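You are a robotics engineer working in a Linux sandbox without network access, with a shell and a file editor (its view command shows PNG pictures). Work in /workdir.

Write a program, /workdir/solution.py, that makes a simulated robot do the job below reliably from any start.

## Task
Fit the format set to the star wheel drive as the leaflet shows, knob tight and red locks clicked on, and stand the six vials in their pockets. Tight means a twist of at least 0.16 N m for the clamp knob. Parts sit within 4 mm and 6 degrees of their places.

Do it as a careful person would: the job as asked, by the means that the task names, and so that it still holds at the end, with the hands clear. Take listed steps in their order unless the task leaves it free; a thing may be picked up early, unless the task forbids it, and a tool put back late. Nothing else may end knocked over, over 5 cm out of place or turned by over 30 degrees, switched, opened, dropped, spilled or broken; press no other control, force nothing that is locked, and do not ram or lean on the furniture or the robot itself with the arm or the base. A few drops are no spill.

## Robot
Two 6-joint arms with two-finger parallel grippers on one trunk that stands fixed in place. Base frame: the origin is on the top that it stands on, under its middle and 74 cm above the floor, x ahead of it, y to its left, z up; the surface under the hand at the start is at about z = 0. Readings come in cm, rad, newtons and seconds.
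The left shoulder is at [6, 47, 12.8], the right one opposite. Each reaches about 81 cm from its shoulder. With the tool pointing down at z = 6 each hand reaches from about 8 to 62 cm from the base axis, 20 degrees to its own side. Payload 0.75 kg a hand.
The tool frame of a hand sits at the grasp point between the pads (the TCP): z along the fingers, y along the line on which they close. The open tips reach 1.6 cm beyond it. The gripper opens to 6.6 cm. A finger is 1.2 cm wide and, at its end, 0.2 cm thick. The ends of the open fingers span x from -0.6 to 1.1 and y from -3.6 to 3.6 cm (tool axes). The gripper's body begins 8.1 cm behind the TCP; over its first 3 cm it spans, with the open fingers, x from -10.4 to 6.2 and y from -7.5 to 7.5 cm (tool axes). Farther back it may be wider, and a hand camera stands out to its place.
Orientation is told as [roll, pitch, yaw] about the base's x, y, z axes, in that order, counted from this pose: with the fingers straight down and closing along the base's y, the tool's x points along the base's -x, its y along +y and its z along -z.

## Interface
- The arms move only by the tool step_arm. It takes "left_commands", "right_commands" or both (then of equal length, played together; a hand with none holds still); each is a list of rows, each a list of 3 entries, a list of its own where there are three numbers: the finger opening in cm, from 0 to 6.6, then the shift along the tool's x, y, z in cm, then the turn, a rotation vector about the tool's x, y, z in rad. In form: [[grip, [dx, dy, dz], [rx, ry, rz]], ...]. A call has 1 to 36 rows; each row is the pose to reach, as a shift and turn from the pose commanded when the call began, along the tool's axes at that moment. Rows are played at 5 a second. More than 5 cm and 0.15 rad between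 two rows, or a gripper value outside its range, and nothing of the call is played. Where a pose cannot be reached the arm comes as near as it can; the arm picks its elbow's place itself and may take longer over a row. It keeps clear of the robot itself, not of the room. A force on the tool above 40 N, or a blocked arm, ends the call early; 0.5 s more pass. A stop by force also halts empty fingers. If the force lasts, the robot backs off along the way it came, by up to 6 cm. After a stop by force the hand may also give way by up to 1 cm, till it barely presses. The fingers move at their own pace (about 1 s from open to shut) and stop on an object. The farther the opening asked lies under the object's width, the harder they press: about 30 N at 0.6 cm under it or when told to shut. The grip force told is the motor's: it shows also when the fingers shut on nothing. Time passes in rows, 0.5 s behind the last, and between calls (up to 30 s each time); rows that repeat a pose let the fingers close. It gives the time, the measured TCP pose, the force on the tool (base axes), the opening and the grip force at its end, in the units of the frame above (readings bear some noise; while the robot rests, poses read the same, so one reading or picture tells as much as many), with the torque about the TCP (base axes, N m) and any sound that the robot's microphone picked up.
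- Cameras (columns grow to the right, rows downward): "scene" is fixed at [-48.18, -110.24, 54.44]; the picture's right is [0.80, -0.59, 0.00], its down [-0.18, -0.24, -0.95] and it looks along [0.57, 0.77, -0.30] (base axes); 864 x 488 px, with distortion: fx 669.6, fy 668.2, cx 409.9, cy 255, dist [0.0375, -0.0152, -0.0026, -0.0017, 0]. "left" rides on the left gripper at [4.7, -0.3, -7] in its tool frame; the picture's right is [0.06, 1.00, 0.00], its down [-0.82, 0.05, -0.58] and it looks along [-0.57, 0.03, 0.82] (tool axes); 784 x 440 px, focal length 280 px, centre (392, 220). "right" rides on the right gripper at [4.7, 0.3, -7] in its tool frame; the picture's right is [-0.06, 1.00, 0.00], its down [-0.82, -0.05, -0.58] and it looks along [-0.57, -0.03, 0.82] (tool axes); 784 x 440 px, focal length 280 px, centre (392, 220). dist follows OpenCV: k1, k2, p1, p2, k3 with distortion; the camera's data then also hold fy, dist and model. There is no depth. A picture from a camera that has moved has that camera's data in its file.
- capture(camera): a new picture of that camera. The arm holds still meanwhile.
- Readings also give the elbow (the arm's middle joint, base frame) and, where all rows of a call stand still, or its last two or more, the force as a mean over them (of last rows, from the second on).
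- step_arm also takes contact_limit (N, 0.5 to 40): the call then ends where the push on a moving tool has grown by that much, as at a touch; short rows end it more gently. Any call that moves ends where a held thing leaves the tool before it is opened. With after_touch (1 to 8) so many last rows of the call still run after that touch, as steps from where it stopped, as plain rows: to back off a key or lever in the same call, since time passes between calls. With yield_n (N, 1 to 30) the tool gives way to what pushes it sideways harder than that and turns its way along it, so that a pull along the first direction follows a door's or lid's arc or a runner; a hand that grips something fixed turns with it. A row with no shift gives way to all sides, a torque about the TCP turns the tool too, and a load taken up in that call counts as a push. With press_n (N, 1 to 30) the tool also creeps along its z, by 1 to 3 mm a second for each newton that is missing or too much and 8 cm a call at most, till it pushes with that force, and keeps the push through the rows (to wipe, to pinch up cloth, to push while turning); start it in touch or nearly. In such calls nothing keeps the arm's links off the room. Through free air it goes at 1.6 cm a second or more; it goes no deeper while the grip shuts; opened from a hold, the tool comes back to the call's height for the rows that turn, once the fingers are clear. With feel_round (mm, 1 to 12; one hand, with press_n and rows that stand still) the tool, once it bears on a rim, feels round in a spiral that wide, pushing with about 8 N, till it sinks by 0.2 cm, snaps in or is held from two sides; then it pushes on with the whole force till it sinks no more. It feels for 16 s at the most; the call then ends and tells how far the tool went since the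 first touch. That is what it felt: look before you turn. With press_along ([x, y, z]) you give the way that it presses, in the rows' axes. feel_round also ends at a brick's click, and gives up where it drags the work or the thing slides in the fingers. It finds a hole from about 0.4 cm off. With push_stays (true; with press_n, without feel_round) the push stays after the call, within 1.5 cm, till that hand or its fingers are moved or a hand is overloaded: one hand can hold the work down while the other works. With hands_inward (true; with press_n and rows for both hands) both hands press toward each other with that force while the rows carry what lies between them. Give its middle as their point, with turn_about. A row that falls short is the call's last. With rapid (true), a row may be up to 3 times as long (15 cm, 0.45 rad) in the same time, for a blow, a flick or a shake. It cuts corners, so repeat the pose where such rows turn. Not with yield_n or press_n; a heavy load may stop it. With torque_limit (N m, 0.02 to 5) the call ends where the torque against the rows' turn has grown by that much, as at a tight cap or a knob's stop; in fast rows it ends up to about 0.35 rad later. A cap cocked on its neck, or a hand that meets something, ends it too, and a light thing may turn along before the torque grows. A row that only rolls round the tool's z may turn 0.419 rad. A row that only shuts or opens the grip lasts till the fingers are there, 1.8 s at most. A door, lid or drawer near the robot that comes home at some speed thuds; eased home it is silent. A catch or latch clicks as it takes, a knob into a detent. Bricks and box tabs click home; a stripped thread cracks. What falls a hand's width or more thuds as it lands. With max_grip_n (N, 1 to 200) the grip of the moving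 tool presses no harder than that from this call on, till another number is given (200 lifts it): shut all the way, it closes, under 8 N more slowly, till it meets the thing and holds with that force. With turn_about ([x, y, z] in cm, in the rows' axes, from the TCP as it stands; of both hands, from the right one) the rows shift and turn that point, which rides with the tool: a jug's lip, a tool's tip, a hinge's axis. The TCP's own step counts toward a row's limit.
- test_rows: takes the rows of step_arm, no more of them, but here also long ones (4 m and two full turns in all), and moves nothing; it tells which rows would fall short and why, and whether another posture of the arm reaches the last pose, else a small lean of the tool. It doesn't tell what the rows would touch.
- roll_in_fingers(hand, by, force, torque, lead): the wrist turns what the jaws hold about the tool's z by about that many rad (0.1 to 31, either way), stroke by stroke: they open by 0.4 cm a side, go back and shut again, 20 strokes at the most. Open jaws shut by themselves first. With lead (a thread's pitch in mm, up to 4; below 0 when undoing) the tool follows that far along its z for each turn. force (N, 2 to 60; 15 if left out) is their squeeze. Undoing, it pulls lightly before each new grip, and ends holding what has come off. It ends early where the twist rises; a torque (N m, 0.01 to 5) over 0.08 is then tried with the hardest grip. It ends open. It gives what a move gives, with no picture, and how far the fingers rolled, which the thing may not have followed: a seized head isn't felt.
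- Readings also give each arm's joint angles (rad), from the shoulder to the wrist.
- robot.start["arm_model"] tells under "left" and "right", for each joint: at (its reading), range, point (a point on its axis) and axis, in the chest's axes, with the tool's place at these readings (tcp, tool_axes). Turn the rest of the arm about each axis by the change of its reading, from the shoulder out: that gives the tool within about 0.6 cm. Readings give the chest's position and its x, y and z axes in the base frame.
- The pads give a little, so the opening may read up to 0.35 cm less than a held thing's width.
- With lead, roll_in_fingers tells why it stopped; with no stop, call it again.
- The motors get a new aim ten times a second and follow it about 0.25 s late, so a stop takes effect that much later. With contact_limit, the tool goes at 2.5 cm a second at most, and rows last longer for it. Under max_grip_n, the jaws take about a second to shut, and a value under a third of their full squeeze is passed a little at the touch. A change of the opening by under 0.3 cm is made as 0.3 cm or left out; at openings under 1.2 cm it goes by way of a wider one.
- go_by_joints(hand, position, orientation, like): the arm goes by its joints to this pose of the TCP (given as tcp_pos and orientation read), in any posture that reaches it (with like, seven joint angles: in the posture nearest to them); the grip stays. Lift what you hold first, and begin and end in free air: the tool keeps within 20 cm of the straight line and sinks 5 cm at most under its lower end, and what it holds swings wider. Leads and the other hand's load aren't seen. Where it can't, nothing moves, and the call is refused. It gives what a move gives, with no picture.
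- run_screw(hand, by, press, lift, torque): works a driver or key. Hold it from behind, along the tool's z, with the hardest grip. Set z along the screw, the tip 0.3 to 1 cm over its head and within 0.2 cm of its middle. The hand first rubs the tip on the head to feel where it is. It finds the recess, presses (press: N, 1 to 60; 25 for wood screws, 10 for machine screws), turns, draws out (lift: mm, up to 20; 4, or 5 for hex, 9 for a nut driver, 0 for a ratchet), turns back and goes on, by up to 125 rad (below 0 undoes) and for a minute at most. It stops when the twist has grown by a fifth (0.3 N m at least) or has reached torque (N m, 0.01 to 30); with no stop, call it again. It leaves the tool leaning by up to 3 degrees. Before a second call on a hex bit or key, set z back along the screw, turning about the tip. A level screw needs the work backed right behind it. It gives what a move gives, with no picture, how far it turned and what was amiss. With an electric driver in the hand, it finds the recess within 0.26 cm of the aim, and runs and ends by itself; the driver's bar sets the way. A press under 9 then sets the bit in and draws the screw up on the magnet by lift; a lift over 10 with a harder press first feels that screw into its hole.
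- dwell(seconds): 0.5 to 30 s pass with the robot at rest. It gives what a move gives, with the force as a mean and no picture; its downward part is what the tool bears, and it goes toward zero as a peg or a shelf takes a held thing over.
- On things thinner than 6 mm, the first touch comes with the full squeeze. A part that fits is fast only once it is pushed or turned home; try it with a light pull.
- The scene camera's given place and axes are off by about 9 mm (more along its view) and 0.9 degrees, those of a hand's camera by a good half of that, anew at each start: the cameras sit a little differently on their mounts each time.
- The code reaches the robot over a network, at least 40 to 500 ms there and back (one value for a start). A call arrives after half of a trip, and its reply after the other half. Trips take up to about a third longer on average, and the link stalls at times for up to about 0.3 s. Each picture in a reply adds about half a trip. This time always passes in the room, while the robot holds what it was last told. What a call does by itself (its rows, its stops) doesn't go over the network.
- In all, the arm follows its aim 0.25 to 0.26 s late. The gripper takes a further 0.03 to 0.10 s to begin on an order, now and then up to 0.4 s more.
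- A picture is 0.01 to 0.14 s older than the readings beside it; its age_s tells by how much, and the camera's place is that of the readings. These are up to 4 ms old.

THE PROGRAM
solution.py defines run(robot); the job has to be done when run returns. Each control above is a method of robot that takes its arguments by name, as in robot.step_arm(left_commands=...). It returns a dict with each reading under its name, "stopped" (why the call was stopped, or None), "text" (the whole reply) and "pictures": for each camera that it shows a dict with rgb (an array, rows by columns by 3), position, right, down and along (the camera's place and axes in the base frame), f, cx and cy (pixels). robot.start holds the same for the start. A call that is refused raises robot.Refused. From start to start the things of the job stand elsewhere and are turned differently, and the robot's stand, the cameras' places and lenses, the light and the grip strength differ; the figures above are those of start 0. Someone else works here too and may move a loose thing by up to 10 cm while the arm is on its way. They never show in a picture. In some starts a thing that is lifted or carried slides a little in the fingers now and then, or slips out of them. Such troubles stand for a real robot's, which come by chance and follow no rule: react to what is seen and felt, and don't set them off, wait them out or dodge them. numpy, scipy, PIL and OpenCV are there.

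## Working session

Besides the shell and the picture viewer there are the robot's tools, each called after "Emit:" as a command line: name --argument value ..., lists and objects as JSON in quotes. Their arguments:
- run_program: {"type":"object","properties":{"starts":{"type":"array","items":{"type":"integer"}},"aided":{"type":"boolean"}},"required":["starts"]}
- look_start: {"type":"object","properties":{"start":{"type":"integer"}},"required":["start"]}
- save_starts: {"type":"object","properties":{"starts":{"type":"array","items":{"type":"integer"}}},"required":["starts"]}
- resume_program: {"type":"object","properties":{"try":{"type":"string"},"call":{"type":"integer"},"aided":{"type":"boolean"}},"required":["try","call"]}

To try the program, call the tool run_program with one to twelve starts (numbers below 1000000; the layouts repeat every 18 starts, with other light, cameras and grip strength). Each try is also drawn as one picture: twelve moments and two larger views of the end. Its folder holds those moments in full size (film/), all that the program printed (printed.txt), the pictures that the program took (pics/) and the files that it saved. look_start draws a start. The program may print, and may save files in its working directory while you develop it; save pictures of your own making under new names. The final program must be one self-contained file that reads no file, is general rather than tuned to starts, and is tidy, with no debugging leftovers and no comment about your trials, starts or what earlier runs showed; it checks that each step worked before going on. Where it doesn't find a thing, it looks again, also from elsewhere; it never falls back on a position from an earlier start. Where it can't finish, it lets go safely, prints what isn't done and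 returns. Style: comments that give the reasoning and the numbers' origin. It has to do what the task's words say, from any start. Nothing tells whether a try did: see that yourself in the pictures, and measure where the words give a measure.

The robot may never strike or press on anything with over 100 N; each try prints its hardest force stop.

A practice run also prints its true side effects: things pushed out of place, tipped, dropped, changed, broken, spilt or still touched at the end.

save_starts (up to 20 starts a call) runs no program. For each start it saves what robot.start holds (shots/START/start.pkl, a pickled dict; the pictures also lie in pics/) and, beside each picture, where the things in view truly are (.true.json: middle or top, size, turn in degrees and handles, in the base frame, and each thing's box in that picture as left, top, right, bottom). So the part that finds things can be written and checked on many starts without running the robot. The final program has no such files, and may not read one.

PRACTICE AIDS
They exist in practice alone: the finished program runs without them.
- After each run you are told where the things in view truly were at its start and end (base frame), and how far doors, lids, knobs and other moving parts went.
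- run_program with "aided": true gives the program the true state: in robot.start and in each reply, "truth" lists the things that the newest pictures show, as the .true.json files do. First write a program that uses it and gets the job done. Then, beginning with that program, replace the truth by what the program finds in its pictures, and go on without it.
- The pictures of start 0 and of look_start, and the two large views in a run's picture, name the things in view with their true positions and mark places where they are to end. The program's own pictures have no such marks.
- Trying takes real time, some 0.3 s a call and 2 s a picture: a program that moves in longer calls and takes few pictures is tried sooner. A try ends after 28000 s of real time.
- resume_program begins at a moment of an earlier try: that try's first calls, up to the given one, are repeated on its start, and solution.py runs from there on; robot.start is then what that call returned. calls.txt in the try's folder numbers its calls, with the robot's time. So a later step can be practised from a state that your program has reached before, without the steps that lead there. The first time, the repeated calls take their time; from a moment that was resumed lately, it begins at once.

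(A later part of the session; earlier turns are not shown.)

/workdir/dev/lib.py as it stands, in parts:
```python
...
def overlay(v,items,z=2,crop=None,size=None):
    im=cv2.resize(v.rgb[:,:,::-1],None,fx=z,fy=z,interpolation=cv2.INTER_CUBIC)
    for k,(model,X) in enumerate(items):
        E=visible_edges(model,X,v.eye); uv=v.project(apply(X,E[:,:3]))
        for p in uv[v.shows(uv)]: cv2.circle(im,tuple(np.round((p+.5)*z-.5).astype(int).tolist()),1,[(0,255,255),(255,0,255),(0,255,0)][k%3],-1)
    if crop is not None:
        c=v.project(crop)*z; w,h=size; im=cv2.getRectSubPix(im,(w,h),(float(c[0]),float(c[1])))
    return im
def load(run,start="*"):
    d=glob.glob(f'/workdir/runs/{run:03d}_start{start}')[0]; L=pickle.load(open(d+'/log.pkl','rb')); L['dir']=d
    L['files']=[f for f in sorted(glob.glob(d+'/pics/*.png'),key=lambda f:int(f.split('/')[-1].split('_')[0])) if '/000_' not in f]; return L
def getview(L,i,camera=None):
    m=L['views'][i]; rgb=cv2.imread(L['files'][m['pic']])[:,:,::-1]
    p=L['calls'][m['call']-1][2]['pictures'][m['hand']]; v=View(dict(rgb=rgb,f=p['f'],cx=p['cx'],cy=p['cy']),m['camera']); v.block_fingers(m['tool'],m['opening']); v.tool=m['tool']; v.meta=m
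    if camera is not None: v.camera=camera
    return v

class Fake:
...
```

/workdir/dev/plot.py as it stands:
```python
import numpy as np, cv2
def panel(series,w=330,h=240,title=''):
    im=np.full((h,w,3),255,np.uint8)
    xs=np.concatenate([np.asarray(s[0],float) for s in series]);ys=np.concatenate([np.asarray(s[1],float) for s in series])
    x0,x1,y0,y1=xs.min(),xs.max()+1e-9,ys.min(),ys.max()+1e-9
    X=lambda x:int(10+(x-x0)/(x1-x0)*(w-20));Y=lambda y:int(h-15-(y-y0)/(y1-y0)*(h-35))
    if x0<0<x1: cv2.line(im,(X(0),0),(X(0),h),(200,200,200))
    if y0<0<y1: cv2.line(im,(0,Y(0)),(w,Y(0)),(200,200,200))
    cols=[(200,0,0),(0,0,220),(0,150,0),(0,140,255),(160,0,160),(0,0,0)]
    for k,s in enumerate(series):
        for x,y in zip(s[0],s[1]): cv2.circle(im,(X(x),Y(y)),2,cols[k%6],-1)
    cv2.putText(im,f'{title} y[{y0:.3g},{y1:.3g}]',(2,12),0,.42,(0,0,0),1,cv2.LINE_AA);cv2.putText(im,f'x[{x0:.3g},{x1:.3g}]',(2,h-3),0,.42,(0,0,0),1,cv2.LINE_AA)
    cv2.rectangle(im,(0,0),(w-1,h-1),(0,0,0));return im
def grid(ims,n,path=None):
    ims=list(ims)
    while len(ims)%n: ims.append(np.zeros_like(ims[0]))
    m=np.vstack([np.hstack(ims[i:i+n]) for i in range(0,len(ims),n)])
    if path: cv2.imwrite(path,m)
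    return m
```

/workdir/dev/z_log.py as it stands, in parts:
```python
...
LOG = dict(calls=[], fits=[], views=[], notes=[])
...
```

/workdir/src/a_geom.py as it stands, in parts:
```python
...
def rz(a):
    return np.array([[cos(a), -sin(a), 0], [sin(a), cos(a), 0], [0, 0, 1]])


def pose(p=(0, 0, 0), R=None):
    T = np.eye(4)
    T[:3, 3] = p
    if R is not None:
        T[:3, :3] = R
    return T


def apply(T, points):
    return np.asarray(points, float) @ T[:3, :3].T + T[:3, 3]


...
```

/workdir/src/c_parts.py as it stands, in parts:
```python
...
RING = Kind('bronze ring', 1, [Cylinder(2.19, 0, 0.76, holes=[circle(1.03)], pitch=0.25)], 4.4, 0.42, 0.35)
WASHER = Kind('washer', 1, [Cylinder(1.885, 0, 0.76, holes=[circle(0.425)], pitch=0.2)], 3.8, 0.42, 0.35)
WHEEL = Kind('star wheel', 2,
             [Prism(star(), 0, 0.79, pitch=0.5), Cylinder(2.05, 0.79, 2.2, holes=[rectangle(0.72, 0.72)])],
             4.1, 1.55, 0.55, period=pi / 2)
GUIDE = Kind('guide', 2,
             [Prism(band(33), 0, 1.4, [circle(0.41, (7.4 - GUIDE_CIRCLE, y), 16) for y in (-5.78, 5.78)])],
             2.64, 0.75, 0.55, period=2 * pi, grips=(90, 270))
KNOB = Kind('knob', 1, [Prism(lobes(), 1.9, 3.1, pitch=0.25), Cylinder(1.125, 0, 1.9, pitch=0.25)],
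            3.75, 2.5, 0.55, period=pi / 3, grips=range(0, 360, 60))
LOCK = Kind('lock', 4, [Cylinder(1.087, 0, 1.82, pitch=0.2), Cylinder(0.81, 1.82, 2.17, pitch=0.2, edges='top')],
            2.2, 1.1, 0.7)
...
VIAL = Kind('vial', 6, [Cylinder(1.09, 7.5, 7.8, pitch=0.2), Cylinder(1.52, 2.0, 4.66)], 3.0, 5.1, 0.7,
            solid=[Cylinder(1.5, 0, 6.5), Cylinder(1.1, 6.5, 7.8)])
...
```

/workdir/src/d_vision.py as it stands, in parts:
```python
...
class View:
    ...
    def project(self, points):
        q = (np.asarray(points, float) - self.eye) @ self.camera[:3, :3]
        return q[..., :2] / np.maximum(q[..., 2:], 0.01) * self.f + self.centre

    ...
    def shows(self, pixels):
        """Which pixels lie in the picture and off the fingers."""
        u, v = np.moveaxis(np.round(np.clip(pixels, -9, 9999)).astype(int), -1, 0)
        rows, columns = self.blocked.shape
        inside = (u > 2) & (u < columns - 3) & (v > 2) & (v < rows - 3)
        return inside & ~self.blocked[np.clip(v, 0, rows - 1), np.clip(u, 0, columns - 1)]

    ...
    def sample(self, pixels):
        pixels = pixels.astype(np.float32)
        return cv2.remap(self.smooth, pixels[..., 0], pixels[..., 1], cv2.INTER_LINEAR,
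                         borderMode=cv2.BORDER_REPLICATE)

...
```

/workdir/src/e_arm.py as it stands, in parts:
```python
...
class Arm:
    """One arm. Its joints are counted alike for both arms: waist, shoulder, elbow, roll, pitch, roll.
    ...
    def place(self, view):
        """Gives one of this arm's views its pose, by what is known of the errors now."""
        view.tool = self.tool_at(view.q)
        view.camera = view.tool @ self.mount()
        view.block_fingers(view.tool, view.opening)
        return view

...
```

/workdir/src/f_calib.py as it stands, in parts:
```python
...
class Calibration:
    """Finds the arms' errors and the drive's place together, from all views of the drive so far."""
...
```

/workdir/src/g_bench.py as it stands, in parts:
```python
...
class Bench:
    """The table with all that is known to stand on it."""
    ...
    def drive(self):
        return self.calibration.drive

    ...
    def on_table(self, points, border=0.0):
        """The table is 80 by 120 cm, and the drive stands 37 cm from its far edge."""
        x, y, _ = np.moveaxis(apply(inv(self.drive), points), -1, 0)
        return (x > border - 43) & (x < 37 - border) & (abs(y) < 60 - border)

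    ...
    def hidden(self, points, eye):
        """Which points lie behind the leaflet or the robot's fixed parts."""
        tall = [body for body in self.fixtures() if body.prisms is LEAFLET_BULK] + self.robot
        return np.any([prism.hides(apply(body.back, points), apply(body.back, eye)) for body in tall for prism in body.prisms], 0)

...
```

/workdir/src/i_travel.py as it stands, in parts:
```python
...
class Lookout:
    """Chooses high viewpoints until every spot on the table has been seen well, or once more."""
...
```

Emit:
run_program --starts '[0,5,7,8,10,12,14,15,9]' --aided true

```text
start 0: the program ran to its end; ended at 176 s after 62 calls; force stops 0; side effects: none; picture: runs/015_start0/film.png
truly, at the start (base frame, cm): bronze thrust ring middle [45.5, 37.9, 1.6], turned 157.0 degrees; thick steel washer middle [40.2, 45.6, 0.4], turned -43.0 degrees; star wheel middle [19.3, 20.4, 1.1], turned -88.0 degrees; star wheel middle [37.2, 18.5, 1.1], turned -110.0 degrees; curved guide middle [28.5, -22.4, 0.7], turned -82.0 degrees; curved guide middle [27.1, -30.7, 0.7], turned -88.0 degrees; test vial middle [38.6, -40.2, 3.9], turned -78.0 degrees; test vial middle [19.0, -44.8, 3.9], turned 137.0 degrees; test vial middle [41.7, -25.8, 3.9], turned 155.0 degrees; test vial middle [56.4, -30.0, 3.9], turned -14.0 degrees; test vial middle [19.9, -38.6, 3.9], turned -81.0 degrees; test vial middle [40.0, -53.4, 3.9], turned 11.0 degrees; clamp knob middle [20.1, 39.6, 1.6], turned 163.0 degrees; quick lock middle [11.4, -2.1, 1.1], turned 18.0 degrees; quick lock middle [10.8, -19.1, 1.1], turned -117.0 degrees; quick lock middle [13.6, 3.6, 1.1], turned 64.0 degrees
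truly, at the end (base frame, cm): bronze thrust ring middle [45.5, 37.9, 1.6], turned 157.0 degrees; thick steel washer middle [40.2, 45.6, 0.4], turned -43.0 degrees; star wheel middle [19.3, 20.4, 1.1], turned -88.0 degrees; star wheel middle [37.2, 18.5, 1.1], turned -110.0 degrees; curved guide middle [28.5, -22.4, 0.7], turned -82.0 degrees; curved guide middle [27.1, -30.7, 0.7], turned -88.0 degrees; test vial middle [38.6, -40.2, 3.9], turned -78.0 degrees; test vial middle [19.0, -44.8, 3.9], turned 137.0 degrees; test vial middle [41.7, -25.8, 3.9], turned 155.0 degrees; test vial middle [56.4, -30.0, 3.9], turned -14.0 degrees; test vial middle [19.9, -38.6, 3.9], turned -81.0 degrees; test vial middle [40.0, -53.4, 3.9], turned 11.0 degrees; clamp knob middle [20.1, 39.6, 1.6], turned 163.0 degrees; quick lock middle [11.4, -2.1, 1.1], turned 18.0 degrees; quick lock middle [10.8, -19.1, 1.1], turned -117.0 degrees; quick lock middle [13.6, 3.6, 1.1], turned 64.0 degrees
real 229 s; cpu 11 calls 62 pics 26

start 5: the program ran to its end; ended at 134 s after 56 calls; force stops 0; side effects: none; picture: runs/015_start5/film.png
truly, at the start (base frame, cm): bronze thrust ring middle [25.5, -8.1, 1.6], turned 44.0 degrees; thick steel washer middle [54.8, 23.8, 0.4], turned -57.0 degrees; star wheel middle [18.0, 18.1, 1.1], turned 175.0 degrees; star wheel middle [37.2, 18.5, 1.1], turned -110.0 degrees; curved guide middle [31.9, -22.9, 0.7], turned -94.0 degrees; curved guide middle [18.7, -48.0, 0.7], turned 176.0 degrees; test vial middle [49.1, -37.8, 3.9], turned 24.0 degrees; test vial middle [33.1, -35.4, 3.9], turned -48.0 degrees; test vial middle [17.5, -24.6, 3.9], turned -75.0 degrees; test vial middle [49.4, -30.8, 3.9],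 turned -70.0 degrees; test vial middle [20.7, -34.3, 3.9], turned -141.0 degrees; test vial middle [43.4, -52.7, 3.9], turned -94.0 degrees; clamp knob middle [32.5, 34.4, 2.8], turned 95.0 degrees; quick lock middle [14.2, 33.3, 1.1], turned 174.0 degrees; quick lock middle [9.8, 2.9, 1.1], turned -115.0 degrees; quick lock middle [0.1, -14.7, 1.1], turned 178.0 degrees
truly, at the end (base frame, cm): bronze thrust ring middle [25.5, -8.1, 1.6], turned 44.0 degrees; thick steel washer middle [54.8, 23.8, 0.4], turned -57.0 degrees; star wheel middle [18.0, 18.1, 1.1], turned 175.0 degrees; star wheel middle [37.2, 18.5, 1.1], turned -110.0 degrees; curved guide middle [31.9, -22.9, 0.7], turned -94.0 degrees; curved guide middle [18.7, -48.0, 0.7], turned 176.0 degrees; test vial middle [49.1, -37.8, 3.9], turned 24.0 degrees; test vial middle [33.1, -35.4, 3.9], turned -48.0 degrees; test vial middle [17.5, -24.6, 3.9], turned -75.0 degrees; test vial middle [49.4, -30.8, 3.9], turned -70.0 degrees; test vial middle [20.7, -34.3, 3.9], turned -141.0 degrees; test vial middle [43.4, -52.7, 3.9], turned -94.0 degrees; clamp knob middle [32.5, 34.4, 2.8], turned 95.0 degrees; quick lock middle [14.2, 33.3, 1.1], turned 174.0 degrees; quick lock middle [9.8, 2.9, 1.1], turned -115.0 degrees; quick lock middle [0.1, -14.7, 1.1], turned 178.0 degrees
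real 153 s; cpu 10 calls 56 pics 25

start 7: the program ran to its end; ended at 153 s after 61 calls; force stops 0; side effects: none; picture: runs/015_start7/film.png
truly, at the start (base frame, cm): bronze thrust ring middle [48.9, 39.4, 1.3], turned -10.0 degrees; thick steel washer middle [32.6, 38.3, 0.4], turned 171.0 degrees; star wheel middle [28.7, 22.6, 1.1], turned -74.0 degrees; star wheel middle [47.2, 18.5, 1.1], turned -110.0 degrees; curved guide middle [33.6, -22.9, 0.7], turned -93.0 degrees; curved guide middle [38.0, -30.2, 0.7], turned -90.0 degrees; test vial middle [17.9, -38.2, 3.9], turned -173.0 degrees; test vial middle [46.0, -37.5, 3.9], turned 175.0 degrees; test vial middle [19.3, -19.7, 3.9], turned -32.0 degrees; test vial middle [11.9, -19.7, 3.9], turned 12.0 degrees; test vial middle [23.5, -45.2, 3.9], turned -123.0 degrees; test vial middle [19.4, -32.6, 3.9], turned -94.0 degrees; clamp knob middle [56.2, 41.3, 1.6], turned -38.0 degrees; quick lock middle [50.0, -0.3, 1.1], turned -39.0 degrees; quick lock middle [25.2, -1.6, 1.1], turned -138.0 degrees; quick lock middle [50.9, -12.5, 1.1], turned -174.0 degrees
truly, at the end (base frame, cm): bronze thrust ring middle [48.9, 39.4, 1.3], turned -10.0 degrees; thick steel washer middle [32.6, 38.3, 0.4], turned 171.0 degrees; star wheel middle [28.7, 22.6, 1.1], turned -74.0 degrees; star wheel middle [47.2, 18.5, 1.1], turned -110.0 degrees; curved guide middle [33.6, -22.9, 0.7], turned -93.0 degrees; curved guide middle [38.0, -30.2, 0.7], turned -90.0 degrees; test vial middle [17.9, -38.2, 3.9], turned -173.0 degrees; test vial middle [46.0, -37.5, 3.9], turned 175.0 degrees; test vial middle [19.3, -19.7, 3.9], turned -32.0 degrees; test vial middle [11.9, -19.7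, 3.9], turned 12.0 degrees; test vial middle [23.5, -45.2, 3.9], turned -123.0 degrees; test vial middle [19.4, -32.6, 3.9], turned -94.0 degrees; clamp knob middle [56.2, 41.3, 1.6], turned -38.0 degrees; quick lock middle [50.0, -0.3, 1.1], turned -39.0 degrees; quick lock middle [25.2, -1.6, 1.1], turned -138.0 degrees; quick lock middle [50.9, -12.5, 1.1], turned -174.0 degrees
real 182 s; cpu 11 calls 61 pics 26

start 8: the program ran to its end; ended at 148 s after 58 calls; force stops 0; side effects: none; picture: runs/015_start8/film.png
truly, at the start (base frame, cm): bronze thrust ring middle [46.2, 40.7, 1.6], turned 145.0 degrees; thick steel washer middle [39.3, 37.4, 1.6], turned -63.0 degrees; star wheel middle [12.5, 15.1, 1.1], turned -118.0 degrees; star wheel middle [42.2, 23.5, 1.1], turned -110.0 degrees; curved guide middle [33.0, -18.7, 0.7], turned -90.0 degrees; curved guide middle [36.9, -25.9, 0.7], turned -91.0 degrees; test vial middle [29.8, -33.4, 3.9], turned -36.0 degrees; test vial middle [36.0, -38.0, 3.9], turned -85.0 degrees; test vial middle [7.9, -18.3, 3.9], turned -68.0 degrees; test vial middle [33.0, -47.1, 3.9], turned -92.0 degrees; test vial middle [59.2, -27.6, 3.9], turned -121.0 degrees; test vial middle [44.9, -40.6, 3.9], turned -159.0 degrees; clamp knob middle [19.2, 36.5, 1.6], turned 165.0 degrees; quick lock middle [16.0, -11.5, 1.1], turned 124.0 degrees; quick lock middle [45.8, -7.6, 1.1], turned -178.0 degrees; quick lock middle [13.6, -6.2, 1.1], turned 107.0 degrees
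truly, at the end (base frame, cm): bronze thrust ring middle [46.2, 40.7, 1.6], turned 145.0 degrees; thick steel washer middle [39.3, 37.4, 1.6], turned -63.0 degrees; star wheel middle [12.5, 15.1, 1.1], turned -118.0 degrees; star wheel middle [42.2, 23.5, 1.1], turned -110.0 degrees; curved guide middle [33.0, -18.7, 0.7], turned -90.0 degrees; curved guide middle [36.9, -25.9, 0.7], turned -91.0 degrees; test vial middle [29.8, -33.4, 3.9], turned -36.0 degrees; test vial middle [36.0, -38.0, 3.9], turned -85.0 degrees; test vial middle [7.9, -18.3, 3.9], turned -68.0 degrees; test vial middle [33.0, -47.1, 3.9], turned -92.0 degrees; test vial middle [59.2, -27.6, 3.9], turned -121.0 degrees; test vial middle [44.9, -40.6, 3.9], turned -159.0 degrees; clamp knob middle [19.2, 36.5, 1.6], turned 165.0 degrees; quick lock middle [16.0, -11.5, 1.1], turned 124.0 degrees; quick lock middle [45.8, -7.6, 1.1], turned -178.0 degrees; quick lock middle [13.6, -6.2, 1.1], turned 107.0 degrees
real 204 s; cpu 11 calls 58 pics 26

start 10: the program ran to its end; ended at 150 s after 60 calls; force stops 0; side effects: none; picture: runs/015_start10/film.png
truly, at the start (base frame, cm): bronze thrust ring middle [21.0, 42.1, 0.4], turned -12.0 degrees; thick steel washer middle [30.5, 53.4, 0.4], turned -69.0 degrees; star wheel middle [26.6, 26.9, 1.1], turned -138.0 degrees; star wheel middle [47.2, 28.5, 1.1], turned -110.0 degrees; curved guide middle [38.6, -32.5, 0.7], turned 105.0 degrees; curved guide middle [36.0, -16.9, 0.7], turned -86.0 degrees; test vial middle [25.0, -41.2, 3.9], turned 3.0 degrees; test vial middle [24.1, -3.6, 3.9], turned -26.0 degrees; test vial middle [17.1, -7.6, 3.9], turned -27.0 degrees; test vial middle [50.6, -20.5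, 3.9], turned -54.0 degrees; test vial middle [65.0, -27.0, 3.9], turned 7.0 degrees; test vial middle [18.6, -18.9, 3.9], turned 21.0 degrees; clamp knob middle [35.7, 8.6, 2.8], turned -149.0 degrees; quick lock middle [48.8, -4.5, 1.1], turned -45.0 degrees; quick lock middle [22.4, 1.7, 1.1], turned -92.0 degrees; quick lock middle [50.0, 13.1, 1.1], turned -50.0 degrees
truly, at the end (base frame, cm): bronze thrust ring middle [21.0, 42.1, 0.4], turned -12.0 degrees; thick steel washer middle [30.5, 53.4, 0.4], turned -69.0 degrees; star wheel middle [26.6, 26.9, 1.1], turned -138.0 degrees; star wheel middle [47.2, 28.5, 1.1], turned -110.0 degrees; curved guide middle [38.6, -32.5, 0.7], turned 105.0 degrees; curved guide middle [36.0, -16.9, 0.7], turned -86.0 degrees; test vial middle [25.0, -41.2, 3.9], turned 3.0 degrees; test vial middle [24.1, -3.6, 3.9], turned -26.0 degrees; test vial middle [17.1, -7.6, 3.9], turned -27.0 degrees; test vial middle [50.6, -20.5, 3.9], turned -54.0 degrees; test vial middle [65.0, -27.0, 3.9], turned 7.0 degrees; test vial middle [18.6, -18.9, 3.9], turned 21.0 degrees; clamp knob middle [35.7, 8.6, 2.8], turned -149.0 degrees; quick lock middle [48.8, -4.5, 1.1], turned -45.0 degrees; quick lock middle [22.4, 1.7, 1.1], turned -92.0 degrees; quick lock middle [50.0, 13.1, 1.1], turned -50.0 degrees
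real 206 s; cpu 11 calls 60 pics 26

start 12: the program ran to its end; ended at 148 s after 60 calls; force stops 0; side effects: none; picture: runs/015_start12/film.png
truly, at the start (base frame, cm): bronze thrust ring middle [35.5, 44.7, 0.4], turned -103.0 degrees; thick steel washer middle [17.4, 2.7, 0.4], turned -172.0 degrees; star wheel middle [22.2, 22.6, 1.1], turned 10.0 degrees; star wheel middle [47.2, 18.5, 1.1], turned -110.0 degrees; curved guide middle [39.4, -22.3, 0.7], turned -96.0 degrees; curved guide middle [38.8, -33.8, 0.7], turned -76.0 degrees; test vial middle [52.7, -44.5, 3.9], turned -56.0 degrees; test vial middle [38.0, -43.2, 3.9], turned -137.0 degrees; test vial middle [14.4, -8.0, 3.9], turned -18.0 degrees; test vial middle [64.3, -32.6, 3.9], turned -36.0 degrees; test vial middle [20.1, -39.8, 3.9], turned -61.0 degrees; test vial middle [51.2, -14.5, 3.9], turned -142.0 degrees; clamp knob middle [30.0, 35.8, 1.8], turned -123.0 degrees; quick lock middle [26.3, 10.4, 1.1], turned -104.0 degrees; quick lock middle [22.3, -28.0, 1.1], turned -57.0 degrees; quick lock middle [23.9, -16.0, 1.1], turned 164.0 degrees
truly, at the end (base frame, cm): thick steel washer middle [17.4, 2.7, 0.4], turned -172.0 degrees; star wheel middle [22.2, 22.6, 1.1], turned 10.0 degrees; star wheel middle [47.2, 18.5, 1.1], turned -110.0 degrees; curved guide middle [39.4, -22.3, 0.7], turned -96.0 degrees; curved guide middle [38.8, -33.8, 0.7], turned -76.0 degrees; test vial middle [52.7, -44.5, 3.9], turned -56.0 degrees; test vial middle [38.0, -43.2, 3.9], turned -137.0 degrees; test vial middle [14.4, -8.0, 3.9], turned -18.0 degrees; test vial middle [64.3, -32.6, 3.9], turned -36.0 degrees; test vial middle [20.1, -39.8, 3.9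], turned -61.0 degrees; test vial middle [51.2, -14.5, 3.9], turned -142.0 degrees; clamp knob middle [30.0, 35.8, 1.8], turned -123.0 degrees; quick lock middle [26.3, 10.4, 1.1], turned -104.0 degrees; quick lock middle [22.3, -28.0, 1.1], turned -57.0 degrees; quick lock middle [23.9, -16.0, 1.1], turned 164.0 degrees; quick lock middle [55.7, -31.4, 1.1], turned 168.0 degrees
real 172 s; cpu 11 calls 60 pics 26

start 14: the program ran to its end; ended at 154 s after 58 calls; force stops 0; side effects: none; picture: runs/015_start14/film.png
truly, at the start (base frame, cm): bronze thrust ring middle [40.5, 47.8, 0.4], turned 21.0 degrees; thick steel washer middle [32.0, 47.5, 0.4], turned -53.0 degrees; star wheel middle [14.7, 15.6, 1.1], turned -102.0 degrees; star wheel middle [42.2, 23.5, 1.1], turned -110.0 degrees; curved guide middle [36.3, -17.6, 0.7], turned -91.0 degrees; curved guide middle [33.0, -25.2, 0.7], turned -90.0 degrees; test vial middle [37.1, -46.2, 3.9], turned 68.0 degrees; test vial middle [58.4, -39.1, 3.9], turned 23.0 degrees; test vial middle [47.6, -25.4, 3.9], turned -154.0 degrees; test vial middle [23.3, -32.0, 3.9], turned 134.0 degrees; test vial middle [43.9, -32.9, 3.9], turned 24.0 degrees; test vial middle [60.2, -31.4, 3.9], turned 28.0 degrees; clamp knob middle [21.0, 35.3, 1.6], turned 162.0 degrees; quick lock middle [45.9, 11.1, 1.1], turned -146.0 degrees; quick lock middle [1.9, -7.3, 1.1], turned -64.0 degrees; quick lock middle [2.7, -25.7, 1.1], turned -143.0 degrees
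truly, at the end (base frame, cm): bronze thrust ring middle [40.5, 47.8, 0.4], turned 21.0 degrees; thick steel washer middle [32.0, 47.5, 0.4], turned -53.0 degrees; star wheel middle [14.7, 15.6, 1.1], turned -102.0 degrees; star wheel middle [42.2, 23.5, 1.1], turned -110.0 degrees; curved guide middle [36.3, -17.6, 0.7], turned -91.0 degrees; curved guide middle [33.0, -25.2, 0.7], turned -90.0 degrees; test vial middle [37.1, -46.2, 3.9], turned 68.0 degrees; test vial middle [58.4, -39.1, 3.9], turned 23.0 degrees; test vial middle [47.6, -25.4, 3.9], turned -154.0 degrees; test vial middle [23.3, -32.0, 3.9], turned 134.0 degrees; test vial middle [43.9, -32.9, 3.9], turned 24.0 degrees; test vial middle [60.2, -31.4, 3.9], turned 28.0 degrees; clamp knob middle [21.0, 35.3, 1.6], turned 162.0 degrees; quick lock middle [45.9, 11.1, 1.1], turned -146.0 degrees; quick lock middle [1.9, -7.3, 1.1], turned -64.0 degrees; quick lock middle [2.7, -25.7, 1.1], turned -143.0 degrees
real 205 s; cpu 11 calls 58 pics 25

start 15: the program ran to its end; ended at 167 s after 61 calls; force stops 0; side effects: none; picture: runs/015_start15/film.png
truly, at the start (base frame, cm): bronze thrust ring middle [43.2, 43.9, 1.4], turned -164.0 degrees; thick steel washer middle [32.4, -2.5, 1.6], turned -4.0 degrees; star wheel middle [24.5, 25.3, 1.1], turned 88.0 degrees; star wheel middle [41.5, 25.7, 1.1], turned -112.0 degrees; curved guide middle [27.8, -14.8, 0.7], turned -98.0 degrees; curved guide middle [36.3, -28.9, 0.7], turned -70.0 degrees; test vial middle [46.1, -17.7, 3.9], turned -73.0 degrees; test vial middle [20.6, -34.9, 3.9], turned -168.0 degrees; test vial middle [40.0, -39.2, 3.9], turned -11.0 degrees; test vial middle [17.0, -23.8, 3.9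], turned 136.0 degrees; test vial middle [56.4, -27.6, 3.9], turned -160.0 degrees; test vial middle [49.9, -37.6, 3.9], turned -26.0 degrees; clamp knob middle [19.8, 38.7, 1.6], turned 100.0 degrees; quick lock middle [12.6, -9.4, 1.1], turned 70.0 degrees; quick lock middle [14.0, 25.6, 1.1], turned -27.0 degrees; quick lock middle [14.3, -0.3, 1.1], turned -169.0 degrees
truly, at the end (base frame, cm): bronze thrust ring middle [43.2, 43.9, 1.4], turned -164.0 degrees; thick steel washer middle [32.4, -2.5, 1.6], turned -4.0 degrees; star wheel middle [24.5, 25.3, 1.1], turned 88.0 degrees; star wheel middle [41.5, 25.7, 1.1], turned -112.0 degrees; curved guide middle [27.8, -14.8, 0.7], turned -98.0 degrees; curved guide middle [36.3, -28.9, 0.7], turned -70.0 degrees; test vial middle [46.1, -17.7, 3.9], turned -73.0 degrees; test vial middle [20.6, -34.9, 3.9], turned -168.0 degrees; test vial middle [40.0, -39.2, 3.9], turned -11.0 degrees; test vial middle [17.0, -23.8, 3.9], turned 136.0 degrees; test vial middle [56.4, -27.6, 3.9], turned -160.0 degrees; test vial middle [49.9, -37.6, 3.9], turned -26.0 degrees; clamp knob middle [19.8, 38.7, 1.6], turned 100.0 degrees; quick lock middle [12.6, -9.4, 1.1], turned 70.0 degrees; quick lock middle [14.0, 25.6, 1.1], turned -27.0 degrees; quick lock middle [14.3, -0.3, 1.1], turned -169.0 degrees
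real 189 s; cpu 11 calls 61 pics 26

start 9: the program ran to its end; ended at 143 s after 60 calls; force stops 0; side effects: none; picture: runs/015_start9/film.png
truly, at the start (base frame, cm): bronze thrust ring middle [63.2, 27.8, 0.4], turned 78.0 degrees; thick steel washer middle [31.6, 42.8, 0.4], turned 91.0 degrees; star wheel middle [19.4, 16.5, 1.1], turned 176.0 degrees; star wheel middle [47.2, 18.5, 1.1], turned -110.0 degrees; curved guide middle [61.2, -42.4, 0.7], turned 155.0 degrees; curved guide middle [23.3, -42.7, 0.7], turned 122.0 degrees; test vial middle [27.5, -21.4, 3.9], turned -39.0 degrees; test vial middle [23.2, -8.7, 3.9], turned -124.0 degrees; test vial middle [47.2, -21.1, 3.9], turned 120.0 degrees; test vial middle [38.4, -31.0, 3.9], turned 177.0 degrees; test vial middle [34.8, -24.2, 3.9], turned 108.0 degrees; test vial middle [40.7, -46.4, 3.9], turned 150.0 degrees; clamp knob middle [32.9, 35.6, 2.8], turned 11.0 degrees; quick lock middle [22.9, -15.1, 1.1], turned 133.0 degrees; quick lock middle [49.6, -3.0, 1.1], turned 113.0 degrees; quick lock middle [41.3, -24.3, 1.1], turned -109.0 degrees
truly, at the end (base frame, cm): bronze thrust ring middle [63.2, 27.8, 0.4], turned 78.0 degrees; thick steel washer middle [31.6, 42.8, 0.4], turned 91.0 degrees; star wheel middle [19.4, 16.5, 1.1], turned 176.0 degrees; star wheel middle [47.2, 18.5, 1.1], turned -110.0 degrees; curved guide middle [61.2, -42.4, 0.7], turned 155.0 degrees; curved guide middle [23.3, -42.7, 0.7], turned 122.0 degrees; test vial middle [27.5, -21.4, 3.9], turned -39.0 degrees; test vial middle [23.2, -8.7, 3.9], turned -124.0 degrees; test vial middle [47.2, -21.1, 3.9], turned 120.0 degrees; test vial middle [38.4, -31.0, 3.9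], turned 177.0 degrees; test vial middle [34.8, -24.2, 3.9], turned 108.0 degrees; test vial middle [40.7, -46.4, 3.9], turned 150.0 degrees; clamp knob middle [32.9, 35.6, 2.8], turned 11.0 degrees; quick lock middle [22.9, -15.1, 1.1], turned 133.0 degrees; quick lock middle [49.6, -3.0, 1.1], turned 113.0 degrees; quick lock middle [41.3, -24.3, 1.1], turned -109.0 degrees
real 163 s; cpu 11 calls 60 pics 26
```

```bash
cd /workdir/dev
for s in 0 5 7 8 10 12 14 15 9; do head -1 ../runs/015_start$s/out.txt; tail -1 ../runs/015_start$s/out.txt; done; python3 - <<'E'
from lib import *
L=load(15,9)
grid([cv2.resize(getview(L,i).rgb[:,:,::-1],None,fx=.8,fy=.8,interpolation=cv2.INTER_AREA) for i in [0,1]+list(range(16,26))],3,'/workdir/viz/a.png')
E
```

```text
[28.1 -4.0 0.0] 16
left [44.0 47.0 24.0] 0.9931840311587147
[28.2 -4.0 -0.0] 16
left [44.0 47.0 24.0] 0.9913461538461539
[38.1 -4.0 0.0] 16
left [42.8 37.6 24.0] 0.9888220120378332
[33.3 0.8 0.0] 16
left [25.4 52.0 24.0] 0.9884444444444445
[37.8 5.6 -0.0] 16
left [44.0 47.0 24.0] 0.9845094664371773
[38.0 -4.0 -0.0] 16
left [49.6 35.9 20.0] 0.985531914893617
[32.5 1.1 -0.0] 16
left [25.4 52.0 24.0] 0.989963503649635
[33.3 0.9 -0.0] 16
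left [44.0 47.0 24.0] 0.9866548042704626
[37.7 -4.1 0.0] 16
left [49.6 35.9 20.0] 0.9816360601001669
```

View /workdir/viz/a.png

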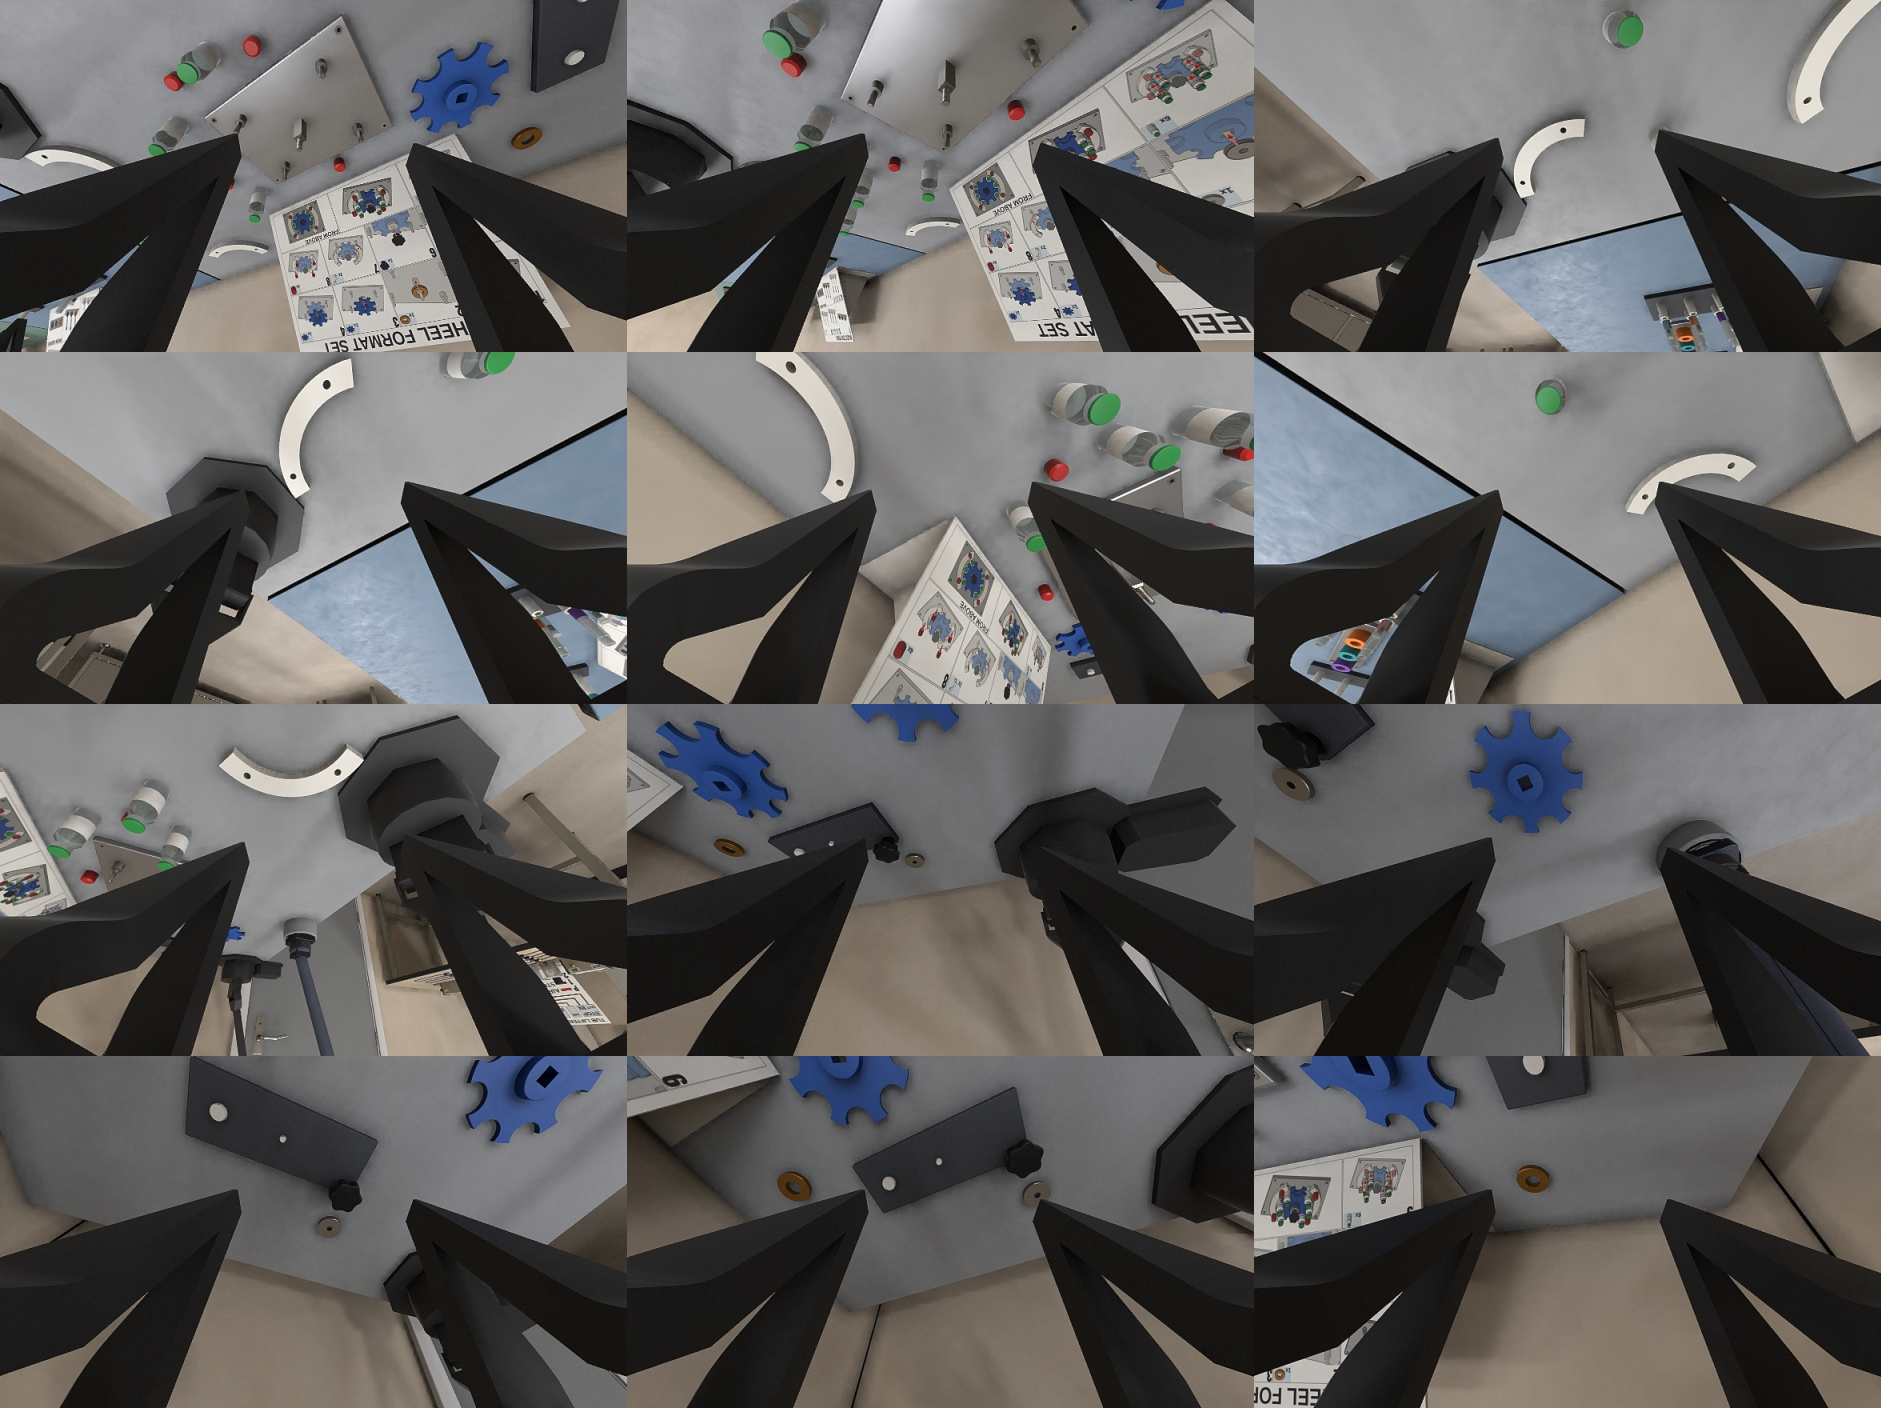

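```bash
cd /workdir/dev; cat > data.py <<'E'
from lib import *
NAMES={'bronze thrust ring':RING,'thick steel washer':WASHER,'star wheel':WHEEL,'curved guide':GUIDE,'clamp knob':KNOB,'quick lock':LOCK,'test vial':VIAL}
STARTS=[0,5,7,8,9,10,12,14,15]
def dataset(s,run=15):
    L=load(run,s); arms=[Arm(Fake(L['start']),h) for h in('left','right')]; cal=Calibration(arms); cal.place=L['cal'][0]
    for a,e in zip(arms,L['cal'][1]): a.errors=e
    b=Bench(arms,cal); views=[]; truth=[]
    for i in range(len(L['views'])):
        v=getview(L,i); v.arm=arms[v.meta['hand']=='right']; v.q=v.meta['q']; v.opening=v.meta['opening']; views.append(v.arm.place(v))
        truth+=[t for t in v.meta['truth'] or [] if t['name'] in NAMES and not any(t['centre']==u['centre'] for u in truth)]
    return arms,b,views,truth
def nearest_views(views,p,n):
    c=[(norm(v.eye-p),i) for i,v in enumerate(views) if all(v.shows(v.project(np.array(p)+d)) for d in ([2,0,0],[-2,0,0],[0,2,0],[0,-2,0]))]
    return [views[i] for d,i in sorted(c)[:n]]
E
python3 - <<'E'
from data import *
ims=[]
for s in STARTS:
    arms,b,views,truth=dataset(s); row=[]
    for name in ('clamp knob','thick steel washer','bronze thrust ring'):
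        p=[t for t in truth if t['name']==name][0]['centre']; vs=nearest_views(views,p,2)
        row+=[overlay(v,[],3,p,(160,160)) for v in (vs*2)[:2]]
    p=apply(b.drive,[12,36.5,1.2]); vs=nearest_views(views,p,2); row+=[overlay(v,[],3,p,(160,160)) for v in (vs*2)[:2]]
    ims+=row; print(s,len(truth),[(t['name'][:6],t['tilt']) for t in truth if t['tilt']])
grid(ims,8,'/workdir/viz/a.png')
E
```

```text
0 16 []
5 17 []
7 17 [('bronze', 26)]
8 16 [('clamp ', 180)]
9 17 []
10 16 []
12 16 [('clamp ', 68)]
14 16 [('clamp ', 180)]
15 16 [('bronze', 29)]
```

View /workdir/viz/a.png

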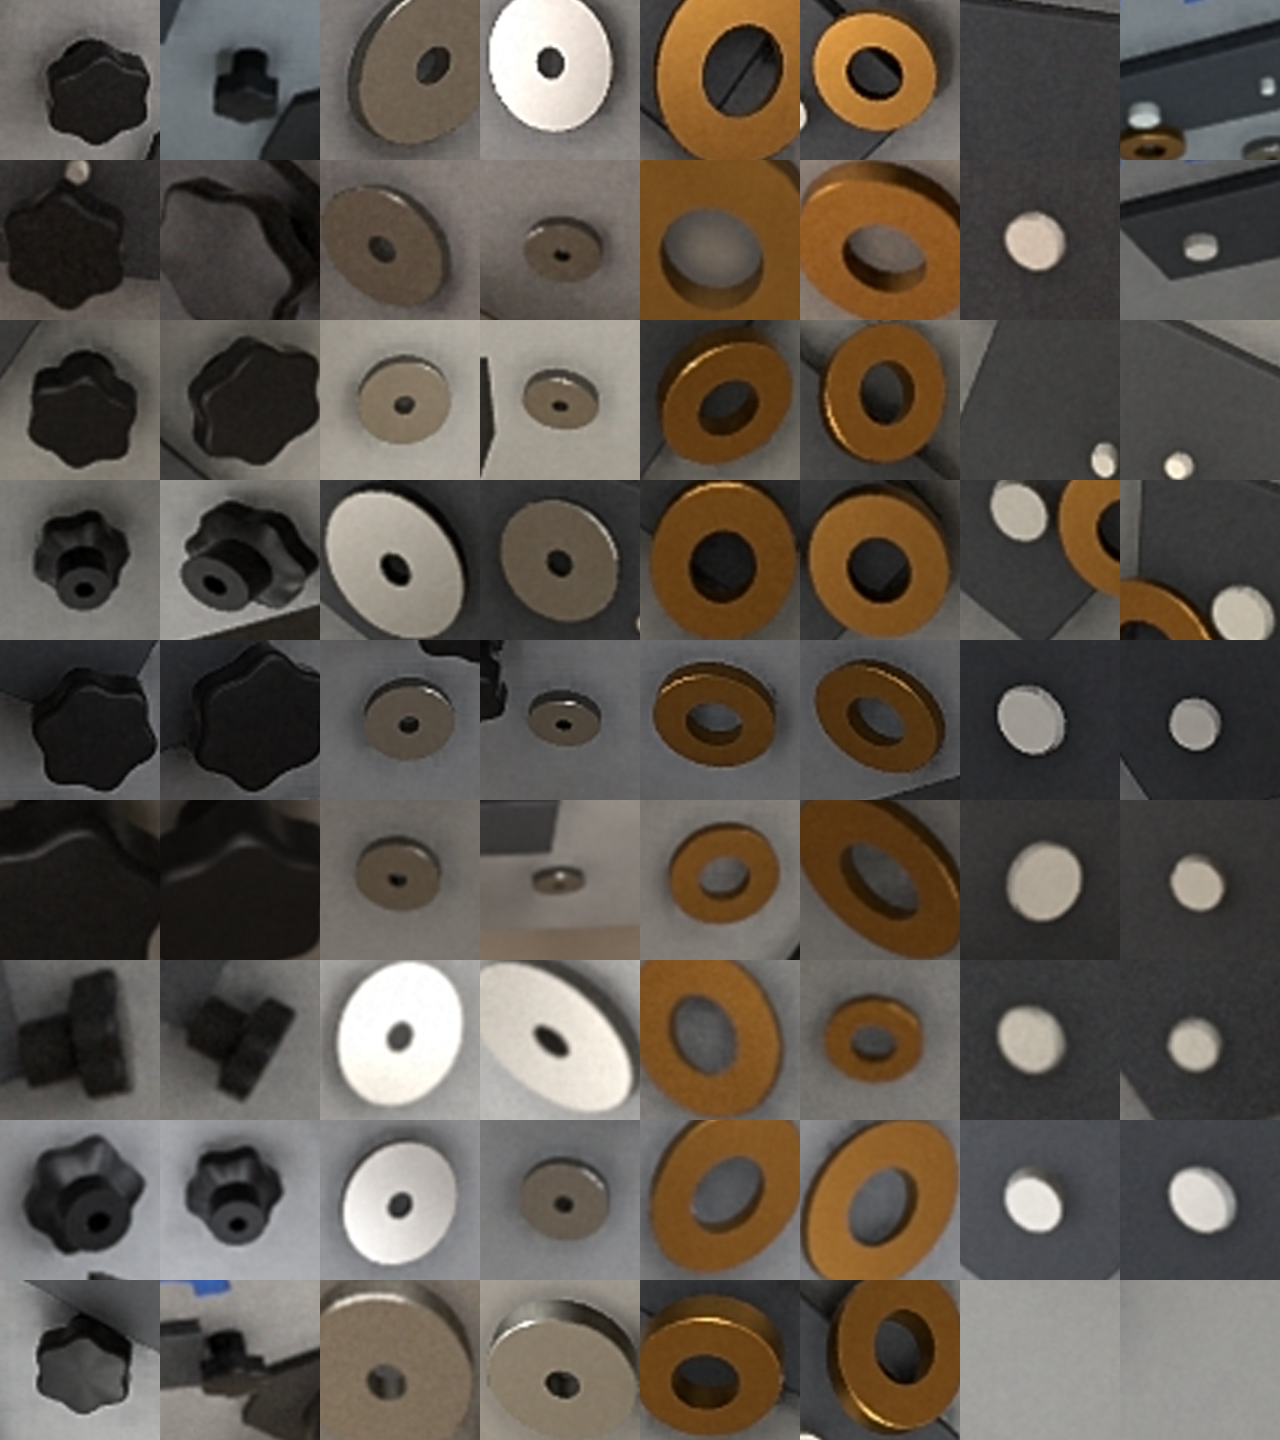

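```bash
cd /workdir/dev; python3 - <<'E'
from data import *
# measure board + pegs and leaflet from the data; colour statistics of the kinds
stat={}
for s in STARTS:
    arms,b,views,truth=dataset(s); b.leaflet=b.drive@pose([16.5,0,0])
    K=Lookout.__new__(Lookout); spots=np.array([[x,y,0] for x in np.arange(10,60,2.) for y in np.arange(-50,50,2.)]); spots=spots[b.on_table(spots,3)]
    grey={}
    for arm in arms:
        px=[]
        for v in views[:16]:
            if v.arm is arm:
                p=v.project(spots); k=v.shows(p)&~b.hidden(spots,v.eye); px.append(v.sample(p[k][None])[0])
        grey[arm]=np.median(np.vstack(px),0)
    print(s,[g.round() for g in grey.values()])
    for t in truth:
        kind=NAMES[t['name']]; c=np.array(t['centre'],float)
        if t['tilt']>40: continue
        if kind is GUIDE: pts=[c+rz(np.radians(t['yaw']))@[1.75,0,.7]]
        else: pts=[c+[r,0,dz] for r,dz in {RING:[(1.6,.4),(-1.6,.4)],WASHER:[(1.15,.4)],WHEEL:[(3.5,-.3),(-3.5,-.3)],KNOB:[(0,1.5)],LOCK:[(0,.5)],VIAL:[(0,3.9)]}[kind]]
        for v in nearest_views(views,c,3):
            if norm(v.eye-c)<46:
                for p in pts:
                    if v.shows(v.project(p)): stat.setdefault(kind.name,[]).append(v.sample(v.project(p)[None,None])[0,0]/grey[v.arm])
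for k,a in stat.items():
    a=np.array(a); f=np.c_[a.mean(1),a[:,0]/a[:,1],a[:,2]/a[:,1]]
    print(k,len(a),'bright',np.percentile(f[:,0],[3,10,50,90,97]).round(2),'r/g',np.percentile(f[:,1],[3,10,50,90,97]).round(2),'b/g',np.percentile(f[:,2],[3,10,50,90,97]).round(2))
E
```

```text
0 [array([154., 149., 147.], dtype=float32), array([116., 123., 132.], dtype=float32)]
5 [array([146., 136., 130.], dtype=float32), array([111., 110., 111.], dtype=float32)]
7 [array([178., 171., 162.], dtype=float32), array([150., 144., 136.], dtype=float32)]
8 [array([131., 128., 122.], dtype=float32), array([126., 116., 109.], dtype=float32)]
9 [array([124., 125., 126.], dtype=float32), array([119., 116., 120.], dtype=float32)]
10 [array([140., 135., 129.], dtype=float32), array([125., 117., 118.], dtype=float32)]
12 [array([150., 147., 144.], dtype=float32), array([125., 122., 123.], dtype=float32)]
14 [array([168., 169., 172.], dtype=float32), array([134., 135., 142.], dtype=float32)]
15 [array([161., 160., 158.], dtype=float32), array([149., 143., 142.], dtype=float32)]
bronze ring 42 bright [0.34 0.37 0.48 0.83 1.13] r/g [1.3  1.38 1.51 1.58 1.59] b/g [0.32 0.34 0.4  0.49 0.64]
washer 21 bright [0.52 0.52 0.64 1.59 1.75] r/g [0.99 1.01 1.09 1.12 1.14] b/g [0.83 0.84 0.86 0.97 1.  ]
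star wheel 104 bright [0.55 0.59 0.71 0.83 0.85] r/g [0.55 0.56 0.58 0.72 0.79] b/g [1.51 1.63 1.8  1.85 1.87]
guide 51 bright [1.47 1.5  1.64 1.86 1.92] r/g [0.96 0.98 1.   1.01 1.01] b/g [0.91 0.92 0.95 1.   1.06]
vial 117 bright [0.63 0.66 0.77 0.93 1.05] r/g [0.38 0.39 0.44 0.57 0.64] b/g [0.48 0.48 0.52 0.65 0.71]
knob 13 bright [0.15 0.15 0.18 0.44 0.48] r/g [0.99 1.   1.05 1.11 1.13] b/g [0.88 0.91 0.95 1.01 1.02]
lock 82 bright [0.52 0.59 0.76 0.96 1.08] r/g [1.94 2.22 3.26 3.79 3.92] b/g [0.81 0.83 0.89 0.98 1.  ]
```

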